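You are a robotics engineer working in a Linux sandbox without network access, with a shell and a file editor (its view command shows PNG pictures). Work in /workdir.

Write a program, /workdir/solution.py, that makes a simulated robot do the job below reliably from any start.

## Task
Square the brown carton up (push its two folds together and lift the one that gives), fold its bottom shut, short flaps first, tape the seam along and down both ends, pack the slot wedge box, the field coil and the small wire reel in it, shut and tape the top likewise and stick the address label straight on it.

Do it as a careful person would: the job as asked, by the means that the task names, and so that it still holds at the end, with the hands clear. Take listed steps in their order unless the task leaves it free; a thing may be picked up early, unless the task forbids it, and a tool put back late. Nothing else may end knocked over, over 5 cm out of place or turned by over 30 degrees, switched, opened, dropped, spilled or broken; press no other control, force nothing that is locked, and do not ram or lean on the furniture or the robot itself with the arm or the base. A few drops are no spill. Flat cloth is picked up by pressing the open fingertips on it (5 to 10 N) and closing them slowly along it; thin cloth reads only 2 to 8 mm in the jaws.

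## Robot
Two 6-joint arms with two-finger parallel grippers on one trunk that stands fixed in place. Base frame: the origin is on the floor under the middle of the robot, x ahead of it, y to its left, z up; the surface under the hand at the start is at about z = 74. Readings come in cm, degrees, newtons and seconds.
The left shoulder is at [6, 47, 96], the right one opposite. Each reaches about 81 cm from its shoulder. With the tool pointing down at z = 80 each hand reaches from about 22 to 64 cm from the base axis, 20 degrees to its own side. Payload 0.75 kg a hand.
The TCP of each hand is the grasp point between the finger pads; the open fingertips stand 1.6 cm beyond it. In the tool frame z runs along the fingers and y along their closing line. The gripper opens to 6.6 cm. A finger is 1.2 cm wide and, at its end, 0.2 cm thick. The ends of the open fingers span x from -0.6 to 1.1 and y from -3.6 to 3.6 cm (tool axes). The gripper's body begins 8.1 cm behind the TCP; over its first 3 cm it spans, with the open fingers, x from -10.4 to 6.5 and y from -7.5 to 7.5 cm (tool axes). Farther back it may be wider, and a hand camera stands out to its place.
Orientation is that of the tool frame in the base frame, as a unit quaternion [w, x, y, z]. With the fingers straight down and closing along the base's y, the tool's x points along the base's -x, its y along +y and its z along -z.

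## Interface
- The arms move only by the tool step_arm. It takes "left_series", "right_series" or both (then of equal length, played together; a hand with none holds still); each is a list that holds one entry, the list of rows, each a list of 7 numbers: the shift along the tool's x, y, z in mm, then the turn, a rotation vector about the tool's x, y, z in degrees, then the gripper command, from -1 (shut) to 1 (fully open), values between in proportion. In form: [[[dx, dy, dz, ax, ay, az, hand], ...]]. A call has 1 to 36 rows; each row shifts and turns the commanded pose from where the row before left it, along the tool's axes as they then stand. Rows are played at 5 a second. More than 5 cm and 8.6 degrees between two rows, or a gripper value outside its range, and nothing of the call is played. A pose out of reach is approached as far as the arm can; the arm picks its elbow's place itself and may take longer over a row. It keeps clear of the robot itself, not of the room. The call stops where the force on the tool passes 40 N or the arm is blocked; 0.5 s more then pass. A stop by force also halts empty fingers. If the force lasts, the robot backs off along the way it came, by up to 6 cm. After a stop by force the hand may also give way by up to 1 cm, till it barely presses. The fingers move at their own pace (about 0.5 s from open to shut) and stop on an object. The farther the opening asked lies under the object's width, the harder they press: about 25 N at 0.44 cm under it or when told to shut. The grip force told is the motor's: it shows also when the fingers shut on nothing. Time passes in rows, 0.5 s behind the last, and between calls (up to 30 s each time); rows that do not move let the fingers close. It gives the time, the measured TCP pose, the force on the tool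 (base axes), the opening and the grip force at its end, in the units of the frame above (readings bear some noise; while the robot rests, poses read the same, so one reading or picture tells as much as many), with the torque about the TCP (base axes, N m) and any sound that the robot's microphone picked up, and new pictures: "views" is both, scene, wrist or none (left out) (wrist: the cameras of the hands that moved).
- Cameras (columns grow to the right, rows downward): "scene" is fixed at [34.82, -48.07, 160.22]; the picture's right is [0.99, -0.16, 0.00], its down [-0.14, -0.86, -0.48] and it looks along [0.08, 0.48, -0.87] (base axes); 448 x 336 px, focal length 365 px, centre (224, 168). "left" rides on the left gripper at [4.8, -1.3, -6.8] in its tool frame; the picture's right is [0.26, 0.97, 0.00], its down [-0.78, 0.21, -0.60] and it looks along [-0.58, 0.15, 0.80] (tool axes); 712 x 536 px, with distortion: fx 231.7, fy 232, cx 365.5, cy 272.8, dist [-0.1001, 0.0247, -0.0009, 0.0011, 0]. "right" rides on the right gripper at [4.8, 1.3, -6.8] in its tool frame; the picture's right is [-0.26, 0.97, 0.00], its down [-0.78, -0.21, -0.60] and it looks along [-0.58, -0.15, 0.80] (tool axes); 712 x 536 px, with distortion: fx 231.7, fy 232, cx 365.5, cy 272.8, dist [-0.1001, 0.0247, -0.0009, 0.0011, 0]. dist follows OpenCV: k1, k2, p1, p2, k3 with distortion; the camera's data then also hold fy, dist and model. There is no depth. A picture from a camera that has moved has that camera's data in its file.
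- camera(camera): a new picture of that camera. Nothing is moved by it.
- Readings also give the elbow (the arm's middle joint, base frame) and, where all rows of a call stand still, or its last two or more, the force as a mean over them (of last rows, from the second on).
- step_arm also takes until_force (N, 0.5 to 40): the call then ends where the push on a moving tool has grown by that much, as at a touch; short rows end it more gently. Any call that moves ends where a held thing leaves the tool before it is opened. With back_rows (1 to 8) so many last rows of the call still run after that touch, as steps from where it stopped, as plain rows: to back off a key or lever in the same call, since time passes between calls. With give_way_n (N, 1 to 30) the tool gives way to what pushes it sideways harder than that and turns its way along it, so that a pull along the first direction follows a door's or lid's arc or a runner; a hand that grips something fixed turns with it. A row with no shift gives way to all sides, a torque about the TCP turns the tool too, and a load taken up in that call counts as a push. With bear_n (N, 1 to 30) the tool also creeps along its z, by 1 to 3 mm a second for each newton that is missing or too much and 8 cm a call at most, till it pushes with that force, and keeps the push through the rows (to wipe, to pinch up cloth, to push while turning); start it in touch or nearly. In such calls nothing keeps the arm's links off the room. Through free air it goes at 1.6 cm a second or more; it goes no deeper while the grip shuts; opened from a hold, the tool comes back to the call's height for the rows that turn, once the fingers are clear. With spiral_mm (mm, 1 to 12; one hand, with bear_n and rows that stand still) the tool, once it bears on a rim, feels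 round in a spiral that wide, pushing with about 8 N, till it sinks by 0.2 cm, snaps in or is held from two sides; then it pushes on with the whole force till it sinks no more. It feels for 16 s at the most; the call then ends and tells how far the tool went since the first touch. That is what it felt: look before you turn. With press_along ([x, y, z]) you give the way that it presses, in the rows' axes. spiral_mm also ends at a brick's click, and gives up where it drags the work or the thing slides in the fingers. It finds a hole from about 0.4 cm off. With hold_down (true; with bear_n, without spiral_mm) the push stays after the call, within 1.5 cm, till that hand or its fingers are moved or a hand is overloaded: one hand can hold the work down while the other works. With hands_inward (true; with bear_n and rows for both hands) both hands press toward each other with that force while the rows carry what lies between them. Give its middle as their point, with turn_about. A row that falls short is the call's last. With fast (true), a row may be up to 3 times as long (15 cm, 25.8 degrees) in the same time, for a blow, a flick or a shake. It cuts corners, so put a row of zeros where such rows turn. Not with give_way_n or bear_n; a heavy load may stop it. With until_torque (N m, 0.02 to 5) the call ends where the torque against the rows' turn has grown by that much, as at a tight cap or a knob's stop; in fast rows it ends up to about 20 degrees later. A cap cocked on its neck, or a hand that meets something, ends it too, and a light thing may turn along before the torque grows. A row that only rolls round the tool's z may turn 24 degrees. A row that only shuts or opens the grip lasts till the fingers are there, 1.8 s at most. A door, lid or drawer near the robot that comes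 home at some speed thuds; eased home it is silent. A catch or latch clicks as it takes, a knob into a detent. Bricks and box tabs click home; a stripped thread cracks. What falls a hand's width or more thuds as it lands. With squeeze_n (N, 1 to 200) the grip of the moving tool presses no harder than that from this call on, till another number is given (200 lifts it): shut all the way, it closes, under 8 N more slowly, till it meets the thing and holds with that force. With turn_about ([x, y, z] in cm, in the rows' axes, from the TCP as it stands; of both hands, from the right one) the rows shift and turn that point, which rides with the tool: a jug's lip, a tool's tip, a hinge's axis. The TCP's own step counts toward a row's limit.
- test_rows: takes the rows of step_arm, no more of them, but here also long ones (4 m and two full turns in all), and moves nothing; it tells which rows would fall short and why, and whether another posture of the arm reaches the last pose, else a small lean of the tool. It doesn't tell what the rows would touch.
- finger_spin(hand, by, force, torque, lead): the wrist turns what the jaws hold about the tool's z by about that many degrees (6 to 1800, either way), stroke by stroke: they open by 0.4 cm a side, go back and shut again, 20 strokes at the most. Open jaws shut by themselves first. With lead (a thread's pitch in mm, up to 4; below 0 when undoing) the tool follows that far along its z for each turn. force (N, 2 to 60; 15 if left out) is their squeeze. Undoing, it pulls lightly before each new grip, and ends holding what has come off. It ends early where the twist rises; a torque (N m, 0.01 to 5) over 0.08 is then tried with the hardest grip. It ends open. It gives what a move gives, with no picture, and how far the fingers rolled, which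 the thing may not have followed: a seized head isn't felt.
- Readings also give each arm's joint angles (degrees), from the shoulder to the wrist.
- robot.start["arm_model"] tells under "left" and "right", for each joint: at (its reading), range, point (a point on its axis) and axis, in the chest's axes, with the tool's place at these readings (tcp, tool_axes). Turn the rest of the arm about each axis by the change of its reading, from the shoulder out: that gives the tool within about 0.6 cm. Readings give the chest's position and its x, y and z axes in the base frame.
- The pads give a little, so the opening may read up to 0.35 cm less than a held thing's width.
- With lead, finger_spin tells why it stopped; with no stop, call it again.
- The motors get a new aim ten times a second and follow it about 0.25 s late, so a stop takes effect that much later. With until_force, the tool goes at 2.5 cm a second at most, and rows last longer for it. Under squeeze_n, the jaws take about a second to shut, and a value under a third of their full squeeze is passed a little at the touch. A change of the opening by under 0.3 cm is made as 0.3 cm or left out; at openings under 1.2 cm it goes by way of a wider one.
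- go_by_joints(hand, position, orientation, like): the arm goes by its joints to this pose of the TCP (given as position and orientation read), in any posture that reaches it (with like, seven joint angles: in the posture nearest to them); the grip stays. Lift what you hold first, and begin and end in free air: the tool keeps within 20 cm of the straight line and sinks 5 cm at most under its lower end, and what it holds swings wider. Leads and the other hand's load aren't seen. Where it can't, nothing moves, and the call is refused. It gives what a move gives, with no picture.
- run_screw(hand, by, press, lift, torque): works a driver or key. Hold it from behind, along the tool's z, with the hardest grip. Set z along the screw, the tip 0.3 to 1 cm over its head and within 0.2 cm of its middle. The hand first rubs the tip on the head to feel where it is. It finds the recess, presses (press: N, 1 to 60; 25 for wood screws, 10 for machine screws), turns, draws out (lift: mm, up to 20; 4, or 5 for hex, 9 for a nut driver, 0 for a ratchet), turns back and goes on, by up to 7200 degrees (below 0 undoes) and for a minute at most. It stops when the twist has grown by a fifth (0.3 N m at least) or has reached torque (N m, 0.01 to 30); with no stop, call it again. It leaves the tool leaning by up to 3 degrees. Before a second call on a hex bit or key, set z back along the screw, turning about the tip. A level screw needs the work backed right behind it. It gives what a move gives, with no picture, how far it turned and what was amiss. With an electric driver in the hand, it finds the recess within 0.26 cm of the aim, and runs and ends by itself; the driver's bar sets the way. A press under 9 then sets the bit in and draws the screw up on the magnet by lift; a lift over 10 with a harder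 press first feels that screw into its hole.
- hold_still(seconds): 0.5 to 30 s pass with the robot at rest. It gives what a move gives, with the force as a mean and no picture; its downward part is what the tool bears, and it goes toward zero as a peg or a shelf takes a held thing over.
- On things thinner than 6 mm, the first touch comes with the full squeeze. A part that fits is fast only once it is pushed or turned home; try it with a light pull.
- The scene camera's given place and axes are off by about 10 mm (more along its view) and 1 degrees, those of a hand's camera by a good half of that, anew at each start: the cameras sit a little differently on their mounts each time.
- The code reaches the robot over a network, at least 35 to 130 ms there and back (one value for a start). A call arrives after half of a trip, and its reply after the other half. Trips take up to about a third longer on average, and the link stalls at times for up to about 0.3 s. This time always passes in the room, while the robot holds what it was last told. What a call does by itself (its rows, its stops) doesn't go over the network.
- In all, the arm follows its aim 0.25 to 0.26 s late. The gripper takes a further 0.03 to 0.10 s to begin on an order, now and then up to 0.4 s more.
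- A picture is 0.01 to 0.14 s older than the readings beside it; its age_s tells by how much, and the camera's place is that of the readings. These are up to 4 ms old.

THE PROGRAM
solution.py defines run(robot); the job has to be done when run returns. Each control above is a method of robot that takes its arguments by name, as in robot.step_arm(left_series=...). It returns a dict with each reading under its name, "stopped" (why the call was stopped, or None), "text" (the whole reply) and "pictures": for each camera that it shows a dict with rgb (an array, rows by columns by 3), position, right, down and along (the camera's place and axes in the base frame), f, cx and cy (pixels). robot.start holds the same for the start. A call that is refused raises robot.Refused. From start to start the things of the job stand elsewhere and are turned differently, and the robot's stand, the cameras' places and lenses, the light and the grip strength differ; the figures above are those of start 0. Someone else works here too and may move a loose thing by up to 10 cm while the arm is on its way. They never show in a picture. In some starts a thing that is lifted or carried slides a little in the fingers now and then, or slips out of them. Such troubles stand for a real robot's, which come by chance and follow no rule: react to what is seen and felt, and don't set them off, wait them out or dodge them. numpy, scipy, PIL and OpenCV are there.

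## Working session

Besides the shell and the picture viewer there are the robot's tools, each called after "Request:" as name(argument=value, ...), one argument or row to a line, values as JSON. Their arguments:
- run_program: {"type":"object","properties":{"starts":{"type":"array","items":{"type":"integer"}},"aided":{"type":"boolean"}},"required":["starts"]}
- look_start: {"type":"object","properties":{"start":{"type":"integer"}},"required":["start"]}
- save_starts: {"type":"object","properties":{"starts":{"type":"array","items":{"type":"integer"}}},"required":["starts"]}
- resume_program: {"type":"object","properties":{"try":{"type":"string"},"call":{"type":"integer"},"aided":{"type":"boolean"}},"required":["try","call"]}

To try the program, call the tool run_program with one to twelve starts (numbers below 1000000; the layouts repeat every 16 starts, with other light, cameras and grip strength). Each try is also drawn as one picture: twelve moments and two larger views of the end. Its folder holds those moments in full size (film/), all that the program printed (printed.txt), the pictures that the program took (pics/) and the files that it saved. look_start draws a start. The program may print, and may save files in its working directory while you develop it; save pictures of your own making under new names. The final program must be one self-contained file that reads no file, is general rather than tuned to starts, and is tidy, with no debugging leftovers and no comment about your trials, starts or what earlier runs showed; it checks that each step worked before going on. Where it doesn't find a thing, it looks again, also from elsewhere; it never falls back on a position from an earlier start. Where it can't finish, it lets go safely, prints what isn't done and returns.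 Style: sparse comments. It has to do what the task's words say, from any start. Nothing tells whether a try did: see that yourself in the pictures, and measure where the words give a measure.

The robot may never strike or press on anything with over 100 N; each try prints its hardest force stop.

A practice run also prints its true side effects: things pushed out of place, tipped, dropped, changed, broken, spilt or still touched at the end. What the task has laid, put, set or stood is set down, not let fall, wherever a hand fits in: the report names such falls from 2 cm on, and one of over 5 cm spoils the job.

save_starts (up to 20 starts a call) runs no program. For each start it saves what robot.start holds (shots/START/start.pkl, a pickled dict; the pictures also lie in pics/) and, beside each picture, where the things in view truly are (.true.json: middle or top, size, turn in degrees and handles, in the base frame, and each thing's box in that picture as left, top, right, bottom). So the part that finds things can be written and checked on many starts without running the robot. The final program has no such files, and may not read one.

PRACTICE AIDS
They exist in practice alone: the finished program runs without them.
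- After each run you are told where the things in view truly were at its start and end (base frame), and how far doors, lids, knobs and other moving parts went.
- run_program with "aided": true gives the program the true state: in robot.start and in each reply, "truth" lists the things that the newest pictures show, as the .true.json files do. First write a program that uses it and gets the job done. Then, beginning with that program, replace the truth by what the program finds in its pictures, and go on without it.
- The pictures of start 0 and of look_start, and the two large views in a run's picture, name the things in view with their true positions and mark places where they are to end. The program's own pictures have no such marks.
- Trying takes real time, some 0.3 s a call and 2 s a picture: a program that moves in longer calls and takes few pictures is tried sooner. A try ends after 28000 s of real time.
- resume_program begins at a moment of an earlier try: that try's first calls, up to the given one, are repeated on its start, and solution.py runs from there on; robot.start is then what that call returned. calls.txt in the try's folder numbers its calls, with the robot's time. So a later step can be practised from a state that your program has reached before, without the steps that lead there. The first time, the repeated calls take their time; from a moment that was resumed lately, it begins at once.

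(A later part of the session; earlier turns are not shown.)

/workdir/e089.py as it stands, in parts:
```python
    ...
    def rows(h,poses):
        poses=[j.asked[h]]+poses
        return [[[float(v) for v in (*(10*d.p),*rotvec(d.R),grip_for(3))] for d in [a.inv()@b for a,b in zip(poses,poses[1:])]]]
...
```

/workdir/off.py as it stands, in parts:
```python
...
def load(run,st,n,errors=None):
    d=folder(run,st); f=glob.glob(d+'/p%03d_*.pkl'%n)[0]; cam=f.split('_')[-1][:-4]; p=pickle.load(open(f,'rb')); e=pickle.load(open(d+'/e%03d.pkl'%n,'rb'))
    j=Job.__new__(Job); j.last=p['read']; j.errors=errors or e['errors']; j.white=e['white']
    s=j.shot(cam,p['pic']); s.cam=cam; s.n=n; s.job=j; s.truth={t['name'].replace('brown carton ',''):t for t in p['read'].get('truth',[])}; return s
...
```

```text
truly, at the start (base frame, cm): brown carton middle [41.5, 6.7, 74.2], turned -86.0 degrees; slot wedge box middle [41.9, 33.3, 76.1], turned -100.0 degrees; brown carton inside top [37.0, 6.4, 81.8], turned -86.0 degrees; field coil middle [51.5, 36.6, 76.2], turned -100.0 degrees; small wire reel middle [49.9, 26.9, 76.5], turned -100.0 degrees; address label middle [34.7, -29.9, 81.5], turned -114.0 degrees; packing board middle [46.6, 32.5, 74.3], turned -100.0 degrees; brown carton back bottom flap middle [33.6, -8.9, 75.1], turned to 0.0 degrees (shut 90.0, open 0.0); brown carton front bottom flap middle [32.6, 6.1, 74.2], turned to 0.0 degrees (shut 90.0, open 0.0); brown carton left bottom flap middle [32.8, 9.1, 74.8], turned to 0.0 degrees (shut 90.0, open 0.0); brown carton back wall middle [42.4, -8.3, 75.1], turned to 178.0 degrees (shut 90.0, open 0.0); brown carton left wall middle [41.3, 9.7, 74.8], turned to 2.0 degrees (shut 90.0, open 0.0); brown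 carton left top flap middle [49.8, 10.2, 74.8], turned to 0.0 degrees (shut 90.0, open 0.0); brown carton back top flap middle [51.3, -7.7, 75.1], turned to 0.0 degrees (shut 90.0, open 0.0); brown carton front top flap middle [50.3, 7.3, 74.2], turned to 0.0 degrees (shut 90.0, open 0.0); label feeder middle [37.7, -31.3, 77.7], turned -114.0 degrees
truly, at the end (base frame, cm): brown carton middle [39.6, 0.7, 79.2], turned -34.0 degrees; address label middle [34.5, -8.9, 84.5], turned -123.0 degrees; label feeder middle [37.7, -31.2, 77.7], turned -115.0 degrees; brown carton back top flap middle [33.5, -9.1, 84.3], turned to 90.3 degrees (shut 90.0, open 0.0); brown carton right top flap middle [41.1, -9.7, 83.8], turned to 91.5 degrees (shut 90.0, open 0.0); brown carton back wall middle [31.3, -12.3, 79.2], turned to 91.7 degrees (shut 90.0, open 0.0); packing board middle [46.6, 32.5, 74.3], turned -100.0 degrees; brown carton right wall middle [44.3, -11.8, 79.2], turned to 88.3 degrees (shut 90.0, open 0.0); brown carton front top flap middle [37.5, -2.5, 84.3], turned to 90.4 degrees (shut 90.0, open 0.0); brown carton left top flap middle [29.8, -1.9, 83.7], turned to 92.6 degrees (shut 90.0, open 0.0); blue tape gun middle [56.7, -37.8, 76.9], turned 87.0 degrees; brown carton left wall middle [26.6, 0.2, 79.2], turned to 88.3 degrees (shut 90.0, open 0.0)
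truly, parts that move: brown carton back bottom flap turns from 90 (shut) to 0 (open) degrees: 0 at the start, -1.5 to 90.3 on the way, 90 at the end; brown carton front bottom flap turns from 90 (shut) to 0 (open) degrees: 0 at the start, -1.4 to 90.3 on the way, 90.1 at the end; brown carton left bottom flap turns from 90 (shut) to 0 (open) degrees: 0 at the start, -1.7 to 165.4 on the way, 89.7 at the end; brown carton back wall turns from 90 (shut) to 0 (open) degrees: 178 at the start, 45 to 178 on the way, 91.7 at the end; brown carton left wall turns from 90 (shut) to 0 (open) degrees: 2 at the start, 2 to 135 on the way, 88.3 at the end; brown carton left top flap turns from 90 (shut) to 0 (open) degrees: 0 at the start, 0 to 168.2 on the way, 92.6 at the end; brown carton back top flap turns from 90 (shut) to 0 (open) degrees: 0 at the start, -38.2 to 90.4 on the way, 90.3 at the end; brown carton front top flap turns from 90 (shut) to 0 (open) degrees: 0 at the start, -38.9 to 90.4 on the way, 90.4 at the end
Done: find the things
Done: square the carton up
Done: fold the bottom shut
Done: tape the bottom
Done: turn the carton over
Done: pack the goods
Done: fold the top shut
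Done: tape the top
Done: stick the label on

start 87: the program ran to its end; ended at 585 s after 357 calls; force stops 0; side effects: none; picture: runs/094_start87/film.png
truly, at the start (base frame, cm): brown carton middle [43.4, 7.6, 74.2], turned -73.0 degrees; slot wedge box middle [41.4, 30.9, 76.1], turned -90.0 degrees; brown carton inside top [39.1, 6.3, 81.8], turned -73.0 degrees; field coil middle [50.4, 35.8, 76.2], turned -90.0 degrees; small wire reel middle [50.4, 26.0, 76.5], turned -90.0 degrees; address label middle [36.4, -30.2, 81.5], turned -77.0 degrees; brown carton back bottom flap middle [39.3, -9.3, 75.1], turned to 0.0 degrees (shut 90.0, open 0.0); brown carton front bottom flap middle [34.9, 5.0, 74.2], turned to 0.0 degrees (shut 90.0, open 0.0); brown carton left bottom flap middle [34.3, 8.0, 74.8], turned to 0.0 degrees (shut 90.0, open 0.0); brown carton back wall middle [47.8, -6.7, 75.1], turned to 178.0 degrees (shut 90.0, open 0.0); brown carton left wall middle [42.5, 10.5, 74.8], turned to 2.0 degrees (shut 90.0, open 0.0); packing board middle [46.2, 30.9, 74.3], turned -90.0 degrees; label feeder middle [39.6, -29.5, 77.7], turned -77.0 degrees; brown carton left top flap middle [50.6, 13.0, 74.8], turned to 0.0 degrees (shut 90.0, open 0.0); brown carton back top flap middle [56.3, -4.1, 75.1], turned to 0.0 degrees (shut 90.0, open 0.0); brown carton front top flap middle [51.8, 10.2, 74.2], turned to 0.0 degrees (shut 90.0, open 0.0)
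truly, at the end (base frame, cm): brown carton middle [39.5, 0.5, 79.2], turned -33.0 degrees; address label middle [34.6, -9.1, 84.6], turned -122.0 degrees; label feeder middle [39.6, -29.5, 77.7], turned -77.0 degrees; brown carton back top flap middle [33.7, -9.4, 84.3], turned to 90.2 degrees (shut 90.0, open 0.0); brown carton right top flap middle [41.3, -9.9, 83.9], turned to 90.0 degrees (shut 90.0, open 0.0); brown carton back wall middle [31.6, -12.7, 79.2], turned to 92.2 degrees (shut 90.0, open 0.0); packing board middle [46.2, 31.0, 74.3], turned -90.0 degrees; brown carton right wall middle [44.5, -11.9, 79.2], turned to 87.8 degrees (shut 90.0, open 0.0); brown carton front top flap middle [37.4, -2.7, 84.3], turned to 90.3 degrees (shut 90.0, open 0.0); brown carton left top flap middle [29.9, -2.2, 83.9], turned to 90.8 degrees (shut 90.0, open 0.0); blue tape gun middle [56.6, -38.5, 76.9], turned 86.0 degrees; brown carton left wall middle [26.6, -0.3, 79.2], turned to 87.8 degrees (shut 90.0, open 0.0)
truly, parts that move: brown carton back bottom flap turns from 90 (shut) to 0 (open) degrees: 0 at the start, -1.5 to 90.4 on the way, 90 at the end; brown carton front bottom flap turns from 90 (shut) to 0 (open) degrees: 0 at the start, -1.5 to 90.4 on the way, 90.1 at the end; brown carton left bottom flap turns from 90 (shut) to 0 (open) degrees: 0 at the start, -2.4 to 165.3 on the way, 89.8 at the end; brown carton back wall turns from 90 (shut) to 0 (open) degrees: 178 at the start, 45 to 178 on the way, 92.2 at the end; brown carton left wall turns from 90 (shut) to 0 (open) degrees: 2 at the start, 2 to 135 on the way, 87.8 at the end; brown carton left top flap turns from 90 (shut) to 0 (open) degrees: 0 at the start, -1.2 to 167.1 on the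 way, 90.8 at the end; brown carton back top flap turns from 90 (shut) to 0 (open) degrees: 0 at the start, -38.4 to 90.4 on the way, 90.2 at the end; brown carton front top flap turns from 90 (shut) to 0 (open) degrees: 0 at the start, -39.4 to 90.4 on the way, 90.3 at the end
Done: find the things
Done: square the carton up
Done: fold the bottom shut
Done: tape the bottom
Done: turn the carton over
Done: pack the goods
Done: fold the top shut
Done: tape the top
Done: stick the label on

start 88: the program ran to its end; ended at 686 s after 426 calls; force stops 2, the hardest at 40 N; side effects: none; picture: runs/094_start88/film.png
truly, at the start (base frame, cm): brown carton middle [46.4, 6.8, 74.2], turned -86.0 degrees; slot wedge box middle [42.7, 32.4, 76.1], turned -86.0 degrees; brown carton inside top [42.0, 6.4, 81.8], turned -86.0 degrees; field coil middle [51.3, 37.8, 76.2], turned -86.0 degrees; small wire reel middle [52.0, 28.0, 76.5], turned -86.0 degrees; address label middle [35.4, -33.2, 81.5], turned -82.0 degrees; brown carton back bottom flap middle [38.6, -8.8, 75.1], turned to 0.0 degrees (shut 90.0, open 0.0); brown carton back wall middle [47.5, -8.2, 75.1], turned to 178.0 degrees (shut 90.0, open 0.0); brown carton front bottom flap middle [37.6, 6.1, 74.2], turned to 0.0 degrees (shut 90.0, open 0.0); brown carton left bottom flap middle [37.8, 9.2, 74.8], turned to 0.0 degrees (shut 90.0, open 0.0); label feeder middle [38.6, -32.7, 77.7], turned -82.0 degrees; brown carton back top flap middle [56.4, -7.6, 75.1], turned to 0.0 degrees (shut 90.0, open 0.0); brown carton left wall middle [46.2, 9.8, 74.8], turned to 2.0 degrees (shut 90.0, open 0.0); packing board middle [47.5, 32.7, 74.3], turned -86.0 degrees; brown carton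 front top flap middle [55.3, 7.4, 74.2], turned to 0.0 degrees (shut 90.0, open 0.0); brown carton left top flap middle [54.7, 10.4, 74.8], turned to 0.0 degrees (shut 90.0, open 0.0)
truly, at the end (base frame, cm): brown carton middle [41.6, -0.6, 79.2], turned -37.0 degrees; address label middle [36.2, -9.8, 84.5], turned -125.0 degrees; label feeder middle [38.6, -32.7, 77.7], turned -82.0 degrees; brown carton back top flap middle [35.1, -10.2, 84.3], turned to 90.2 degrees (shut 90.0, open 0.0); brown carton right top flap middle [42.7, -11.1, 83.8], turned to 91.3 degrees (shut 90.0, open 0.0); brown carton back wall middle [32.8, -13.2, 79.2], turned to 92.1 degrees (shut 90.0, open 0.0); brown carton right wall middle [45.8, -13.3, 79.2], turned to 87.9 degrees (shut 90.0, open 0.0); packing board middle [47.5, 32.7, 74.3], turned -86.0 degrees; brown carton front top flap middle [39.3, -3.7, 84.3], turned to 90.3 degrees (shut 90.0, open 0.0); brown carton left top flap middle [31.8, -2.7, 83.9], turned to 90.7 degrees (shut 90.0, open 0.0); blue tape gun middle [57.0, -39.2, 76.9], turned 91.0 degrees; brown carton left wall middle [28.7, -0.5, 79.2], turned to 87.9 degrees (shut 90.0, open 0.0)
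truly, parts that move: brown carton back bottom flap turns from 90 (shut) to 0 (open) degrees: 0 at the start, -1.5 to 90.3 on the way, 90 at the end; brown carton back wall turns from 90 (shut) to 0 (open) degrees: 178 at the start, 45 to 178 on the way, 92.1 at the end; brown carton front bottom flap turns from 90 (shut) to 0 (open) degrees: 0 at the start, -1.5 to 90.3 on the way, 90 at the end; brown carton left bottom flap turns from 90 (shut) to 0 (open) degrees: 0 at the start, -0.9 to 164.1 on the way, 89.7 at the end; brown carton back top flap turns from 90 (shut) to 0 (open) degrees: 0 at the start, -38.1 to 90.4 on the way, 90.2 at the end; brown carton left wall turns from 90 (shut) to 0 (open) degrees: 2 at the start, 2 to 135 on the way, 87.9 at the end; brown carton front top flap turns from 90 (shut) to 0 (open) degrees: 0 at the start, -36.8 to 90.4 on the way, 90.3 at the end; brown carton left top flap turns from 90 (shut) to 0 (open) degrees: 0 at the start, -1 to 169.3 on the way, 90.7 at the end
Done: find the things
Done: square the carton up
Done: fold the bottom shut
Done: tape the bottom
Done: turn the carton over
Done: pack the goods
Done: fold the top shut
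Done: tape the top
Done: stick the label on

start 89: the program ran to its end; ended at 601 s after 365 calls; force stops 0; side effects: none; picture: runs/094_start89/film.png
truly, at the start (base frame, cm): brown carton middle [45.4, 7.6, 74.2], turned -81.0 degrees; slot wedge box middle [41.5, 34.0, 76.1], turned -99.0 degrees; brown carton inside top [41.0, 6.9, 81.8], turned -81.0 degrees; field coil middle [51.1, 37.3, 76.2], turned -99.0 degrees; small wire reel middle [49.6, 27.7, 76.5], turned -99.0 degrees; address label middle [35.3, -31.1, 81.5], turned -56.0 degrees; packing board middle [46.2, 33.3, 74.3], turned -99.0 degrees; brown carton back bottom flap middle [38.8, -8.6, 75.1], turned to 0.0 degrees (shut 90.0, open 0.0); brown carton front bottom flap middle [36.6, 6.2, 74.2], turned to 0.0 degrees (shut 90.0, open 0.0); brown carton left bottom flap middle [36.5, 9.3, 74.8], turned to 0.0 degrees (shut 90.0, open 0.0); brown carton back wall middle [47.6, -7.2, 75.1], turned to 178.0 degrees (shut 90.0, open 0.0); brown carton left wall middle [44.9, 10.6, 74.8], turned to 2.0 degrees (shut 90.0, open 0.0); brown carton left top flap middle [53.3, 11.8, 74.8], turned to 0.0 degrees (shut 90.0, open 0.0); label feeder middle [38.0, -29.3, 77.7], turned -56.0 degrees; brown carton front top flap middle [54.1, 8.9, 74.2], turned to 0.0 degrees (shut 90.0, open 0.0); brown carton back top flap middle [56.4, -5.9, 75.1], turned to 0.0 degrees (shut 90.0, open 0.0)
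truly, at the end (base frame, cm): brown carton middle [38.9, 1.2, 79.2], turned -34.0 degrees; address label middle [33.8, -8.5, 84.5], turned -124.0 degrees; label feeder middle [38.0, -29.3, 77.7], turned -56.0 degrees; brown carton back top flap middle [33.0, -8.7, 84.3], turned to 90.3 degrees (shut 90.0, open 0.0); brown carton right top flap middle [40.6, -9.3, 83.7], turned to 92.6 degrees (shut 90.0, open 0.0); brown carton back wall middle [30.9, -11.9, 79.2], turned to 92.3 degrees (shut 90.0, open 0.0); packing board middle [46.2, 33.3, 74.3], turned -99.0 degrees; brown carton right wall middle [43.8, -11.3, 79.2], turned to 87.7 degrees (shut 90.0, open 0.0); brown carton front top flap middle [36.8, -2.0, 84.3], turned to 90.4 degrees (shut 90.0, open 0.0); blue tape gun middle [54.0, -37.2, 76.9], turned 89.0 degrees; brown carton left top flap middle [29.3, -1.4, 83.7], turned to 92.7 degrees (shut 90.0, open 0.0); brown carton left wall middle [26.0, 0.6, 79.2], turned to 87.7 degrees (shut 90.0, open 0.0)
truly, parts that move: brown carton back bottom flap turns from 90 (shut) to 0 (open) degrees: 0 at the start, -1.5 to 90.3 on the way, 90 at the end; brown carton front bottom flap turns from 90 (shut) to 0 (open) degrees: 0 at the start, -1.5 to 90.3 on the way, 90 at the end; brown carton left bottom flap turns from 90 (shut) to 0 (open) degrees: 0 at the start, -1.2 to 165.5 on the way, 89.8 at the end; brown carton back wall turns from 90 (shut) to 0 (open) degrees: 178 at the start, 45 to 178 on the way, 92.3 at the end; brown carton left wall turns from 90 (shut) to 0 (open) degrees: 2 at the start, 2 to 135 on the way, 87.7 at the end; brown carton left top flap turns from 90 (shut) to 0 (open) degrees: 0 at the start, -0.2 to 171.2 on the way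, 92.7 at the end; brown carton front top flap turns from 90 (shut) to 0 (open) degrees: 0 at the start, -38.5 to 90.4 on the way, 90.4 at the end; brown carton back top flap turns from 90 (shut) to 0 (open) degrees: 0 at the start, -36.8 to 90.4 on the way, 90.3 at the end
Done: find the things
Done: square the carton up
Done: fold the bottom shut
Done: tape the bottom
Done: turn the carton over
Done: pack the goods
Done: fold the top shut
Done: tape the top
Done: stick the label on

start 90: the program ran to its end; ended at 634 s after 376 calls; force stops 0; side effects: none; picture: runs/094_start90/film.png
truly, at the start (base frame, cm): brown carton middle [44.3, 7.2, 74.2], turned -88.0 degrees; slot wedge box middle [40.8, 30.9, 76.1], turned -87.0 degrees; brown carton inside top [39.8, 7.0, 81.8], turned -88.0 degrees; field coil middle [49.5, 36.1, 76.2], turned -87.0 degrees; small wire reel middle [50.0, 26.3, 76.5], turned -87.0 degrees; address label middle [35.6, -31.9, 81.5], turned -89.0 degrees; brown carton back bottom flap middle [36.0, -8.2, 75.1], turned to 0.0 degrees (shut 90.0, open 0.0); packing board middle [45.6, 31.1, 74.3], turned -87.0 degrees; brown carton front bottom flap middle [35.4, 6.8, 74.2], turned to 0.0 degrees (shut 90.0, open 0.0); brown carton back wall middle [44.9, -7.8, 75.1], turned to 178.0 degrees (shut 90.0, open 0.0); brown carton left bottom flap middle [35.7, 9.8, 74.8], turned to 0.0 degrees (shut 90.0, open 0.0); brown carton left wall middle [44.2, 10.2, 74.8], turned to 2.0 degrees (shut 90.0, open 0.0); label feeder middle [38.9, -31.8, 77.7], turned -89.0 degrees; brown carton back top flap middle [53.8, -7.4, 75.1], turned to 0.0 degrees (shut 90.0, open 0.0); brown carton left top flap middle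 [52.6, 10.5, 74.8], turned to 0.0 degrees (shut 90.0, open 0.0); brown carton front top flap middle [53.2, 7.5, 74.2], turned to 0.0 degrees (shut 90.0, open 0.0)
truly, at the end (base frame, cm): brown carton middle [39.7, 0.3, 79.2], turned -36.0 degrees; address label middle [34.3, -9.3, 84.5], turned -125.0 degrees; label feeder middle [38.9, -31.8, 77.7], turned -89.0 degrees; brown carton back top flap middle [33.3, -9.4, 84.3], turned to 90.3 degrees (shut 90.0, open 0.0); brown carton right top flap middle [40.9, -10.2, 83.7], turned to 93.1 degrees (shut 90.0, open 0.0); brown carton back wall middle [31.1, -12.4, 79.2], turned to 92.1 degrees (shut 90.0, open 0.0); packing board middle [45.6, 31.1, 74.3], turned -87.0 degrees; brown carton right wall middle [44.1, -12.3, 79.2], turned to 87.9 degrees (shut 90.0, open 0.0); brown carton front top flap middle [37.4, -2.8, 84.3], turned to 90.4 degrees (shut 90.0, open 0.0); brown carton left top flap middle [29.9, -1.9, 83.6], turned to 94.4 degrees (shut 90.0, open 0.0); blue tape gun middle [57.4, -39.6, 76.9], turned 81.0 degrees; brown carton left wall middle [26.7, 0.2, 79.2], turned to 87.9 degrees (shut 90.0, open 0.0)
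truly, parts that move: brown carton back bottom flap turns from 90 (shut) to 0 (open) degrees: 0 at the start, -1.5 to 90.4 on the way, 90 at the end; brown carton front bottom flap turns from 90 (shut) to 0 (open) degrees: 0 at the start, -1.1 to 90.4 on the way, 90.1 at the end; brown carton back wall turns from 90 (shut) to 0 (open) degrees: 178 at the start, 45 to 178 on the way, 92.1 at the end; brown carton left bottom flap turns from 90 (shut) to 0 (open) degrees: 0 at the start, -0.9 to 166.1 on the way, 89.8 at the end; brown carton left wall turns from 90 (shut) to 0 (open) degrees: 2 at the start, 2 to 135 on the way, 87.9 at the end; brown carton back top flap turns from 90 (shut) to 0 (open) degrees: 0 at the start, -38.3 to 90.4 on the way, 90.3 at the end; brown carton left top flap turns from 90 (shut) to 0 (open) degrees: 0 at the start, 0 to 166.8 on the way, 94.4 at the end; brown carton front top flap turns from 90 (shut) to 0 (open) degrees: 0 at the start, -43.5 to 90.5 on the way, 90.4 at the end
Done: find the things
Done: square the carton up
Done: fold the bottom shut
Done: tape the bottom
Done: turn the carton over
Done: pack the goods
Done: fold the top shut
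Done: tape the top
Done: stick the label on

start 91: the program ran to its end; ended at 573 s after 356 calls; force stops 0; side effects: none; picture: runs/094_start91/film.png
truly, at the start (base frame, cm): brown carton middle [43.0, 8.7, 74.2], turned -122.0 degrees; slot wedge box middle [41.8, 34.1, 76.1], turned -100.0 degrees; brown carton inside top [39.2, 11.0, 81.8], turned -122.0 degrees; field coil middle [51.5, 37.3, 76.2], turned -100.0 degrees; small wire reel middle [49.8, 27.6, 76.5], turned -100.0 degrees; address label middle [37.2, -32.2, 81.5], turned -101.0 degrees; packing board middle [46.5, 33.3, 74.3], turned -100.0 degrees; brown carton back bottom flap middle [27.5, 0.7, 75.1], turned to 0.0 degrees (shut 90.0, open 0.0); brown carton back wall middle [35.1, -4.1, 75.1], turned to 178.0 degrees (shut 90.0, open 0.0); brown carton back top flap middle [42.6, -8.8, 75.1], turned to 0.0 degrees (shut 90.0, open 0.0); brown carton left bottom flap middle [37.4, 15.7, 74.8], turned to 0.0 degrees (shut 90.0, open 0.0); brown carton front bottom flap middle [35.5, 13.4, 74.2], turned to 0.0 degrees (shut 90.0, open 0.0); brown carton left wall middle [44.6, 11.2, 74.8], turned to 2.0 degrees (shut 90.0, open 0.0); brown carton front top flap middle [50.5, 4.0, 74.2], turned to 0.0 degrees (shut 90.0, open 0.0); brown carton left top flap middle [51.8, 6.7, 74.8], turned to 0.0 degrees (shut 90.0, open 0.0); label feeder middle [40.4, -32.9, 77.7], turned -101.0 degrees
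truly, at the end (base frame, cm): brown carton middle [40.1, 0.4, 79.2], turned -34.0 degrees; address label middle [35.1, -9.1, 84.5], turned -124.0 degrees; label feeder middle [40.4, -32.9, 77.7], turned -101.0 degrees; brown carton back top flap middle [34.0, -9.4, 84.3], turned to 90.2 degrees (shut 90.0, open 0.0); brown carton right top flap middle [41.6, -10.0, 83.9], turned to 90.6 degrees (shut 90.0, open 0.0); brown carton back wall middle [31.9, -12.6, 79.2], turned to 92.2 degrees (shut 90.0, open 0.0); packing board middle [46.5, 33.3, 74.3], turned -100.0 degrees; brown carton right wall middle [44.8, -12.1, 79.2], turned to 87.8 degrees (shut 90.0, open 0.0); brown carton front top flap middle [37.9, -2.7, 84.3], turned to 90.3 degrees (shut 90.0, open 0.0); brown carton left top flap middle [30.4, -2.1, 83.9], turned to 90.0 degrees (shut 90.0, open 0.0); blue tape gun middle [56.0, -35.7, 76.9], turned 89.0 degrees; brown carton left wall middle [27.1, -0.1, 79.2], turned to 87.8 degrees (shut 90.0, open 0.0)
truly, parts that move: brown carton back bottom flap turns from 90 (shut) to 0 (open) degrees: 0 at the start, -1.7 to 90.4 on the way, 90 at the end; brown carton back wall turns from 90 (shut) to 0 (open) degrees: 178 at the start, 45 to 178 on the way, 92.2 at the end; brown carton back top flap turns from 90 (shut) to 0 (open) degrees: 0 at the start, -38.8 to 90.4 on the way, 90.2 at the end; brown carton left bottom flap turns from 90 (shut) to 0 (open) degrees: 0 at the start, -0.3 to 170.3 on the way, 89.9 at the end; brown carton front bottom flap turns from 90 (shut) to 0 (open) degrees: 0 at the start, -1.5 to 90.4 on the way, 90.1 at the end; brown carton left wall turns from 90 (shut) to 0 (open) degrees: 2 at the start, 2 to 135 on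 the way, 87.8 at the end; brown carton front top flap turns from 90 (shut) to 0 (open) degrees: 0 at the start, -37.1 to 90.4 on the way, 90.3 at the end; brown carton left top flap turns from 90 (shut) to 0 (open) degrees: 0 at the start, 0 to 165.6 on the way, 90 at the end
Done: find the things
Done: square the carton up
Done: fold the bottom shut
Done: tape the bottom
Done: turn the carton over
Done: pack the goods
Done: fold the top shut
Done: tape the top
Done: stick the label on
```

```bash
cd /workdir && ls runs/094_start88 runs/094_start88/film && python3 -c "
from PIL import Image; import glob
for f in sorted(glob.glob('runs/094_start88/film/*')): print(f, Image.open(f).size)
" | tail -4; grep -iE "stop|force" runs/094_start88/calls.txt | head
```

```text
runs/094_start88:
calls.txt
film
film.png
pics
printed.txt
solution.py

runs/094_start88/film:
00_0s.png
01_60s.png
02_114s.png
03_206s.png
04_296s.png
05_347s.png
06_414s.png
07_502s.png
08_570s.png
09_607s.png
10_641s.png
11_686s.png
runs/094_start88/film/08_570s.png (640, 400)
runs/094_start88/film/09_607s.png (640, 400)
runs/094_start88/film/10_641s.png (640, 400)
runs/094_start88/film/11_686s.png (640, 400)
```

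View /workdir/runs/094_start88/film.png

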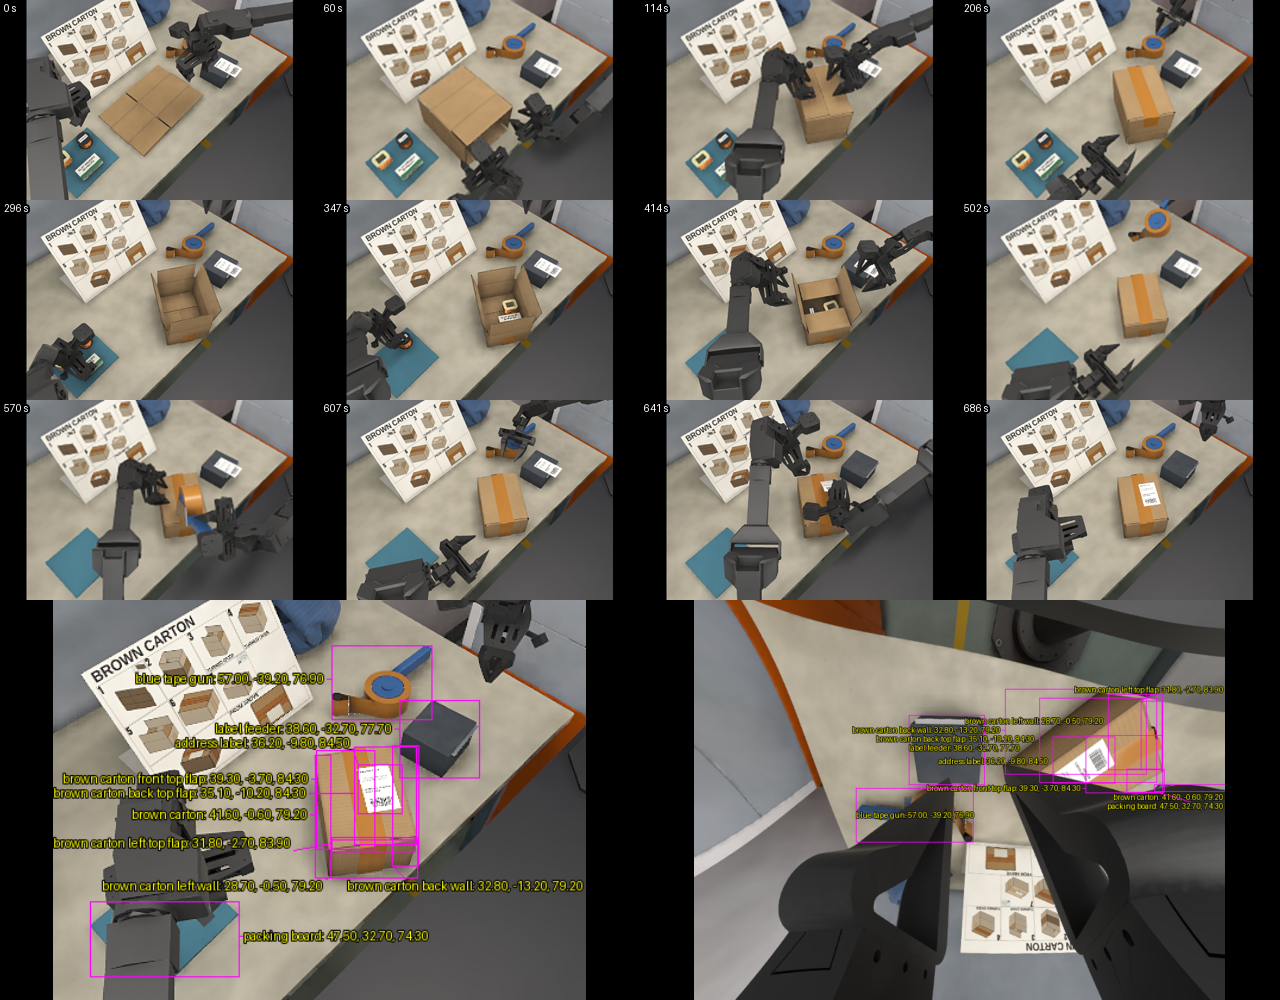

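```bash
cd /workdir && cat > ends.py <<'EOF'
import cv2,glob,sys,numpy as np
run=sys.argv[1]; ims=[]
for d in sorted(glob.glob('runs/%s_start*'%run),key=lambda d:int(d.split('start')[-1])):
    im=cv2.imread(sorted(glob.glob(d+'/film/*'))[-1]); im=cv2.resize(im[60:340,200:560],(432,336),interpolation=cv2.INTER_CUBIC); cv2.putText(im,d.split('start')[-1],(4,20),0,.7,(0,255,255),2); ims.append(im)
while len(ims)%4: ims.append(0*ims[0])
cv2.imwrite('tmp/ends.png',np.vstack([np.hstack(ims[i:i+4]) for i in range(0,len(ims),4)]))
EOF
python3 ends.py 094; ls runs/094_start88/pics | grep png | tail -70 | tr '\n' ' '; tail -5 runs/094_start88/calls.txt
```

```text
206_left.png 207_right.png 211_scene.png 212_left.png 215_scene.png 216_left.png 221_scene.png 222_right.png 229_scene.png 230_left.png 232_scene.png 233_left.png 238_scene.png 239_right.png 247_scene.png 248_left.png 250_scene.png 251_left.png 256_scene.png 257_right.png 265_scene.png 266_left.png 267_right.png 274_scene.png 275_left.png 276_right.png 283_scene.png 284_left.png 285_right.png 287_scene.png 288_left.png 289_right.png 298_scene.png 299_left.png 300_right.png 304_scene.png 305_left.png 306_right.png 308_scene.png 309_right.png 311_scene.png 312_right.png 320_scene.png 321_left.png 322_right.png 353_scene.png 354_right.png 357_scene.png 358_left.png 359_right.png 362_scene.png 363_right.png 366_scene.png 367_right.png 375_scene.png 376_left.png 377_right.png 408_scene.png 409_right.png 412_scene.png 413_left.png 414_right.png 417_scene.png 418_right.png 420_scene.png 421_right.png 430_scene.png 431_left.png 453_scene.png 454_left.png 422 676.8 s step_arm
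423 682.2 s step_arm
424 682.2 s camera
425 682.3 s camera
426 686.3 s step_arm
```

View /workdir/tmp/ends.png

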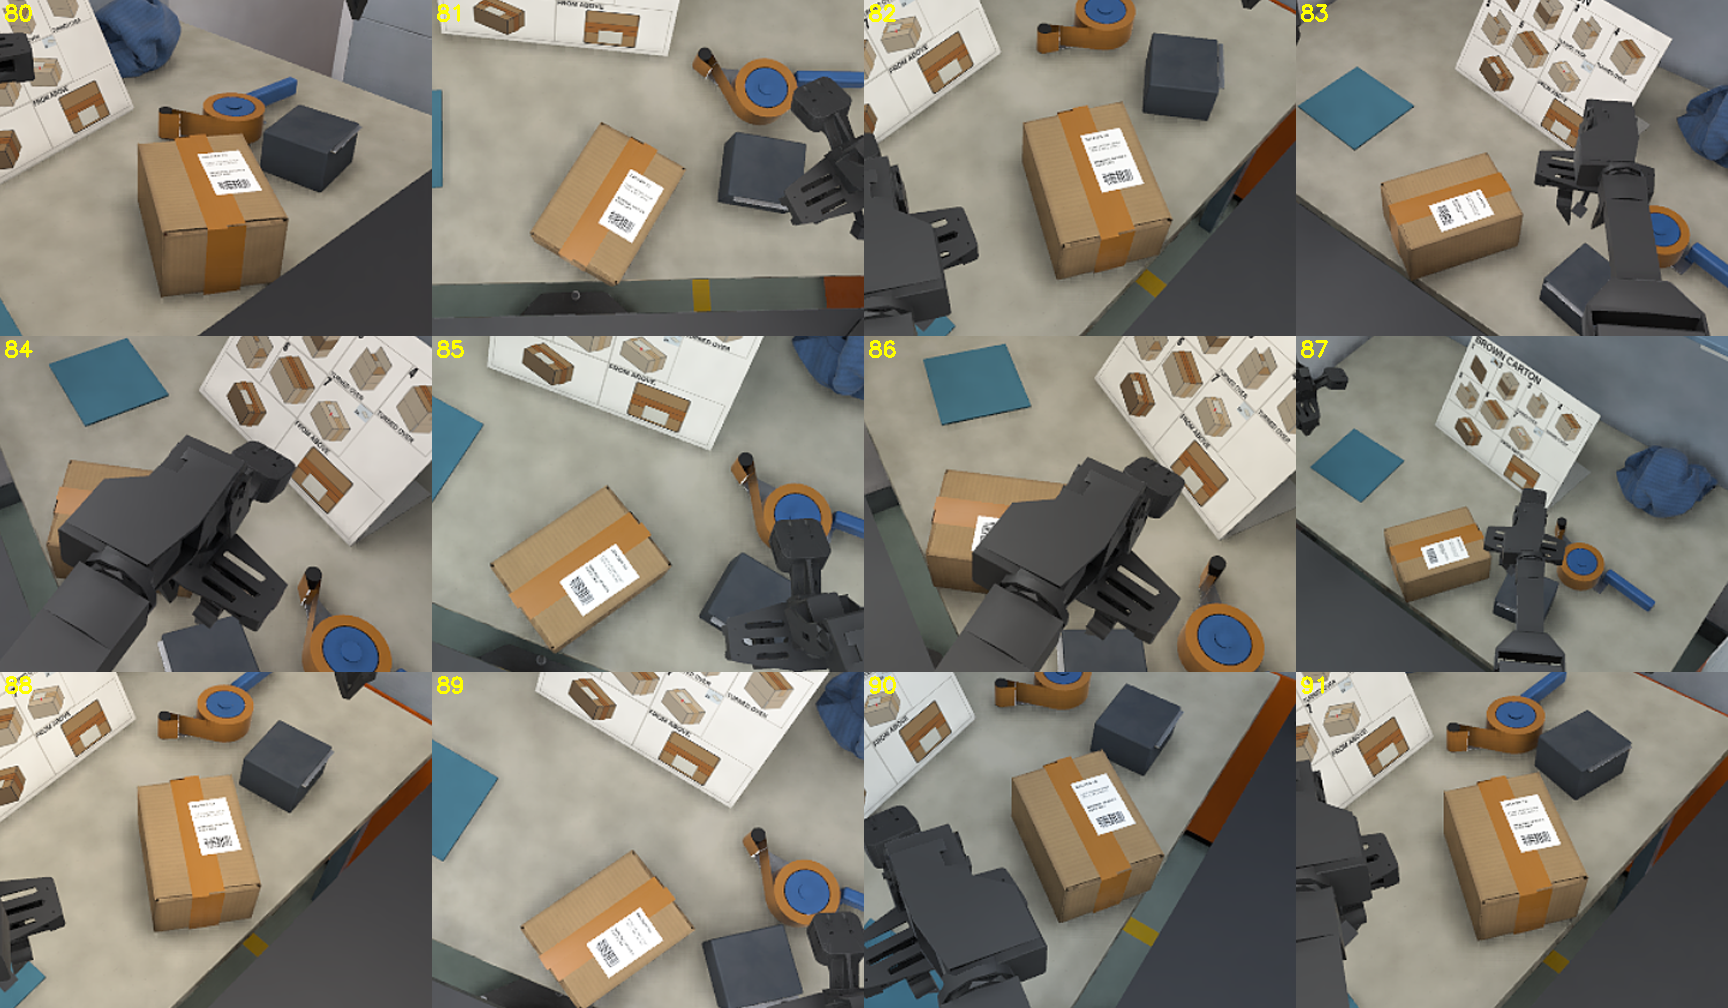

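```bash
cd /workdir && cat runs/094_start88/pics/359_right.json | head -30; cat > tapes.py <<'EOF'
import cv2,glob,sys,json,os,numpy as np
run=sys.argv[1]; lo,hi=int(sys.argv[2]),int(sys.argv[3]); rows=[]
def crop(f,tag):
    im=cv2.imread(f)[::-1,::-1]; im=cv2.resize(np.ascontiguousarray(im[110:400,190:520]),(330,290)); cv2.putText(im,tag,(4,20),0,.6,(0,255,255),2); return im
for d in sorted(glob.glob('runs/%s_start*'%run),key=lambda d:int(d.split('start')[-1])):
    st=int(d.split('start')[-1])
    if not lo<=st<=hi: continue
    found={}
    for f in sorted(glob.glob(d+'/pics/*_right.json')):
        j=json.load(open(f)); p=np.array(j.get('position',j.get('camera',{}).get('position',[0,0,0]))); n=int(os.path.basename(f)[:3])
        l=d+'/pics/%03d_left.png'%(n-1)
        if os.path.exists(l) and np.hypot(p[0]-50,p[1]+23.3)<6:
            if abs(p[2]-101)<2.5: found.setdefault('bottom',[]).append(n)
            if abs(p[2]-93.4)<2.5: found.setdefault('top',[]).append(n)
    print(st,found)
    row=[]
    for k in('bottom','top'):
        if k in found: n=found[k][-1]; row+=[crop(d+'/pics/%03d_left.png'%(n-1),'%d %s +x'%(st,k)),crop(d+'/pics/%03d_right.png'%n,'-x')]
        else: row+=[np.zeros((290,330,3),np.uint8)]*2
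    row.append(crop(sorted(glob.glob(d+'/pics/*_left.png'))[-1],'label'))
    rows.append(np.hstack(row))
cv2.imwrite('tmp/tapes.png',np.vstack(rows))
EOF
python3 tapes.py 094 80 83
```

```text
{"position": [50.23, -24.33, 95.24], "right": [0.9469, 0.2821, -0.1545], "down": [0.1775, -0.8588, -0.4804], "along": [-0.2683, 0.4275, -0.8633], "f": 231.7, "cx": 365.5, "cy": 272.8, "fy": 232.0, "dist": [-0.1001, 0.0247, -0.0009, 0.0011, 0], "model": "radial", "age_s": 0.102}80 {'bottom': [167], 'top': [350]}
81 {'bottom': [161], 'top': [366]}
82 {'bottom': [158], 'top': [335]}
83 {'bottom': [173], 'top': [382]}
```

View /workdir/tmp/tapes.png

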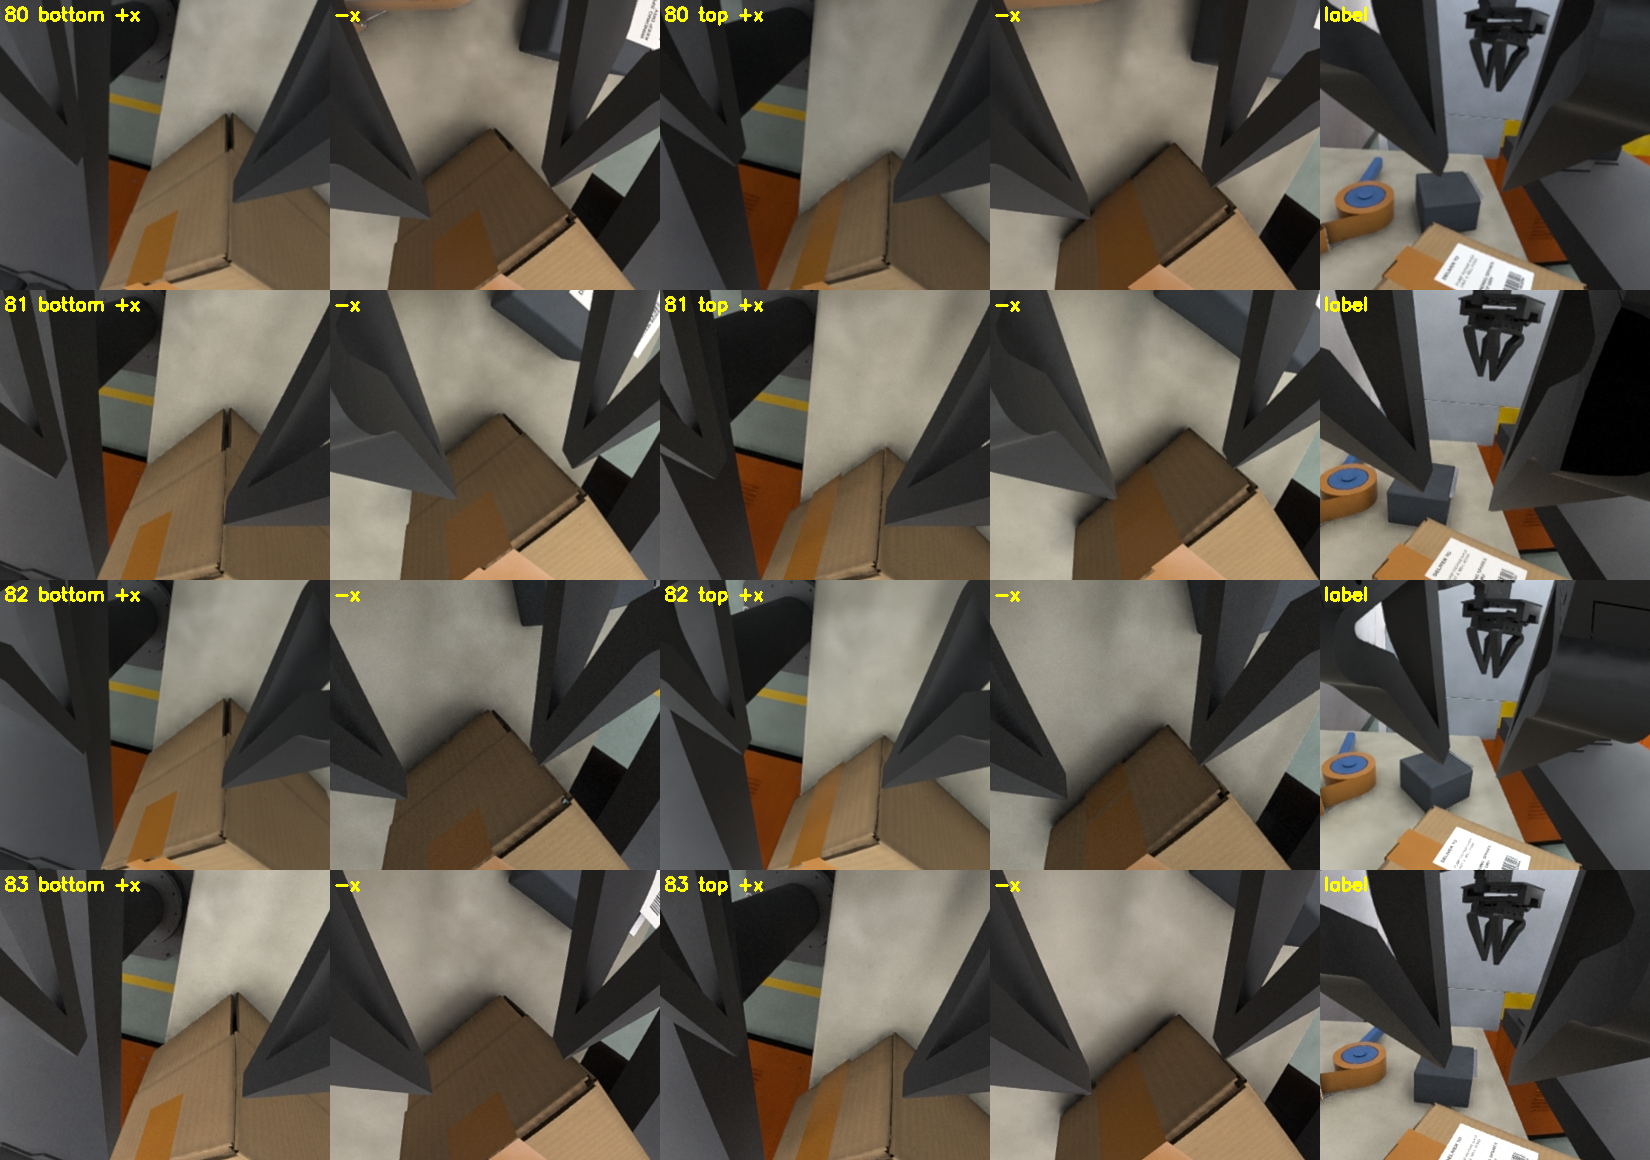

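```bash
cd /workdir && sed -i 's/im\[110:400,190:520\]),(330,290))/im[230:520,190:520]),(290,230))/; s/np.zeros((290,330,3)/np.zeros((230,290,3)/' tapes.py && python3 tapes.py 094 84 91
```

```text
84 {'bottom': [158], 'top': [371]}
85 {'bottom': [154], 'top': [361]}
86 {'bottom': [159], 'top': [343]}
87 {'bottom': [158], 'top': [344]}
88 {'bottom': [160], 'top': [359, 414]}
89 {'bottom': [157], 'top': [352]}
90 {'bottom': [157], 'top': [361]}
91 {'bottom': [162], 'top': [342]}
```

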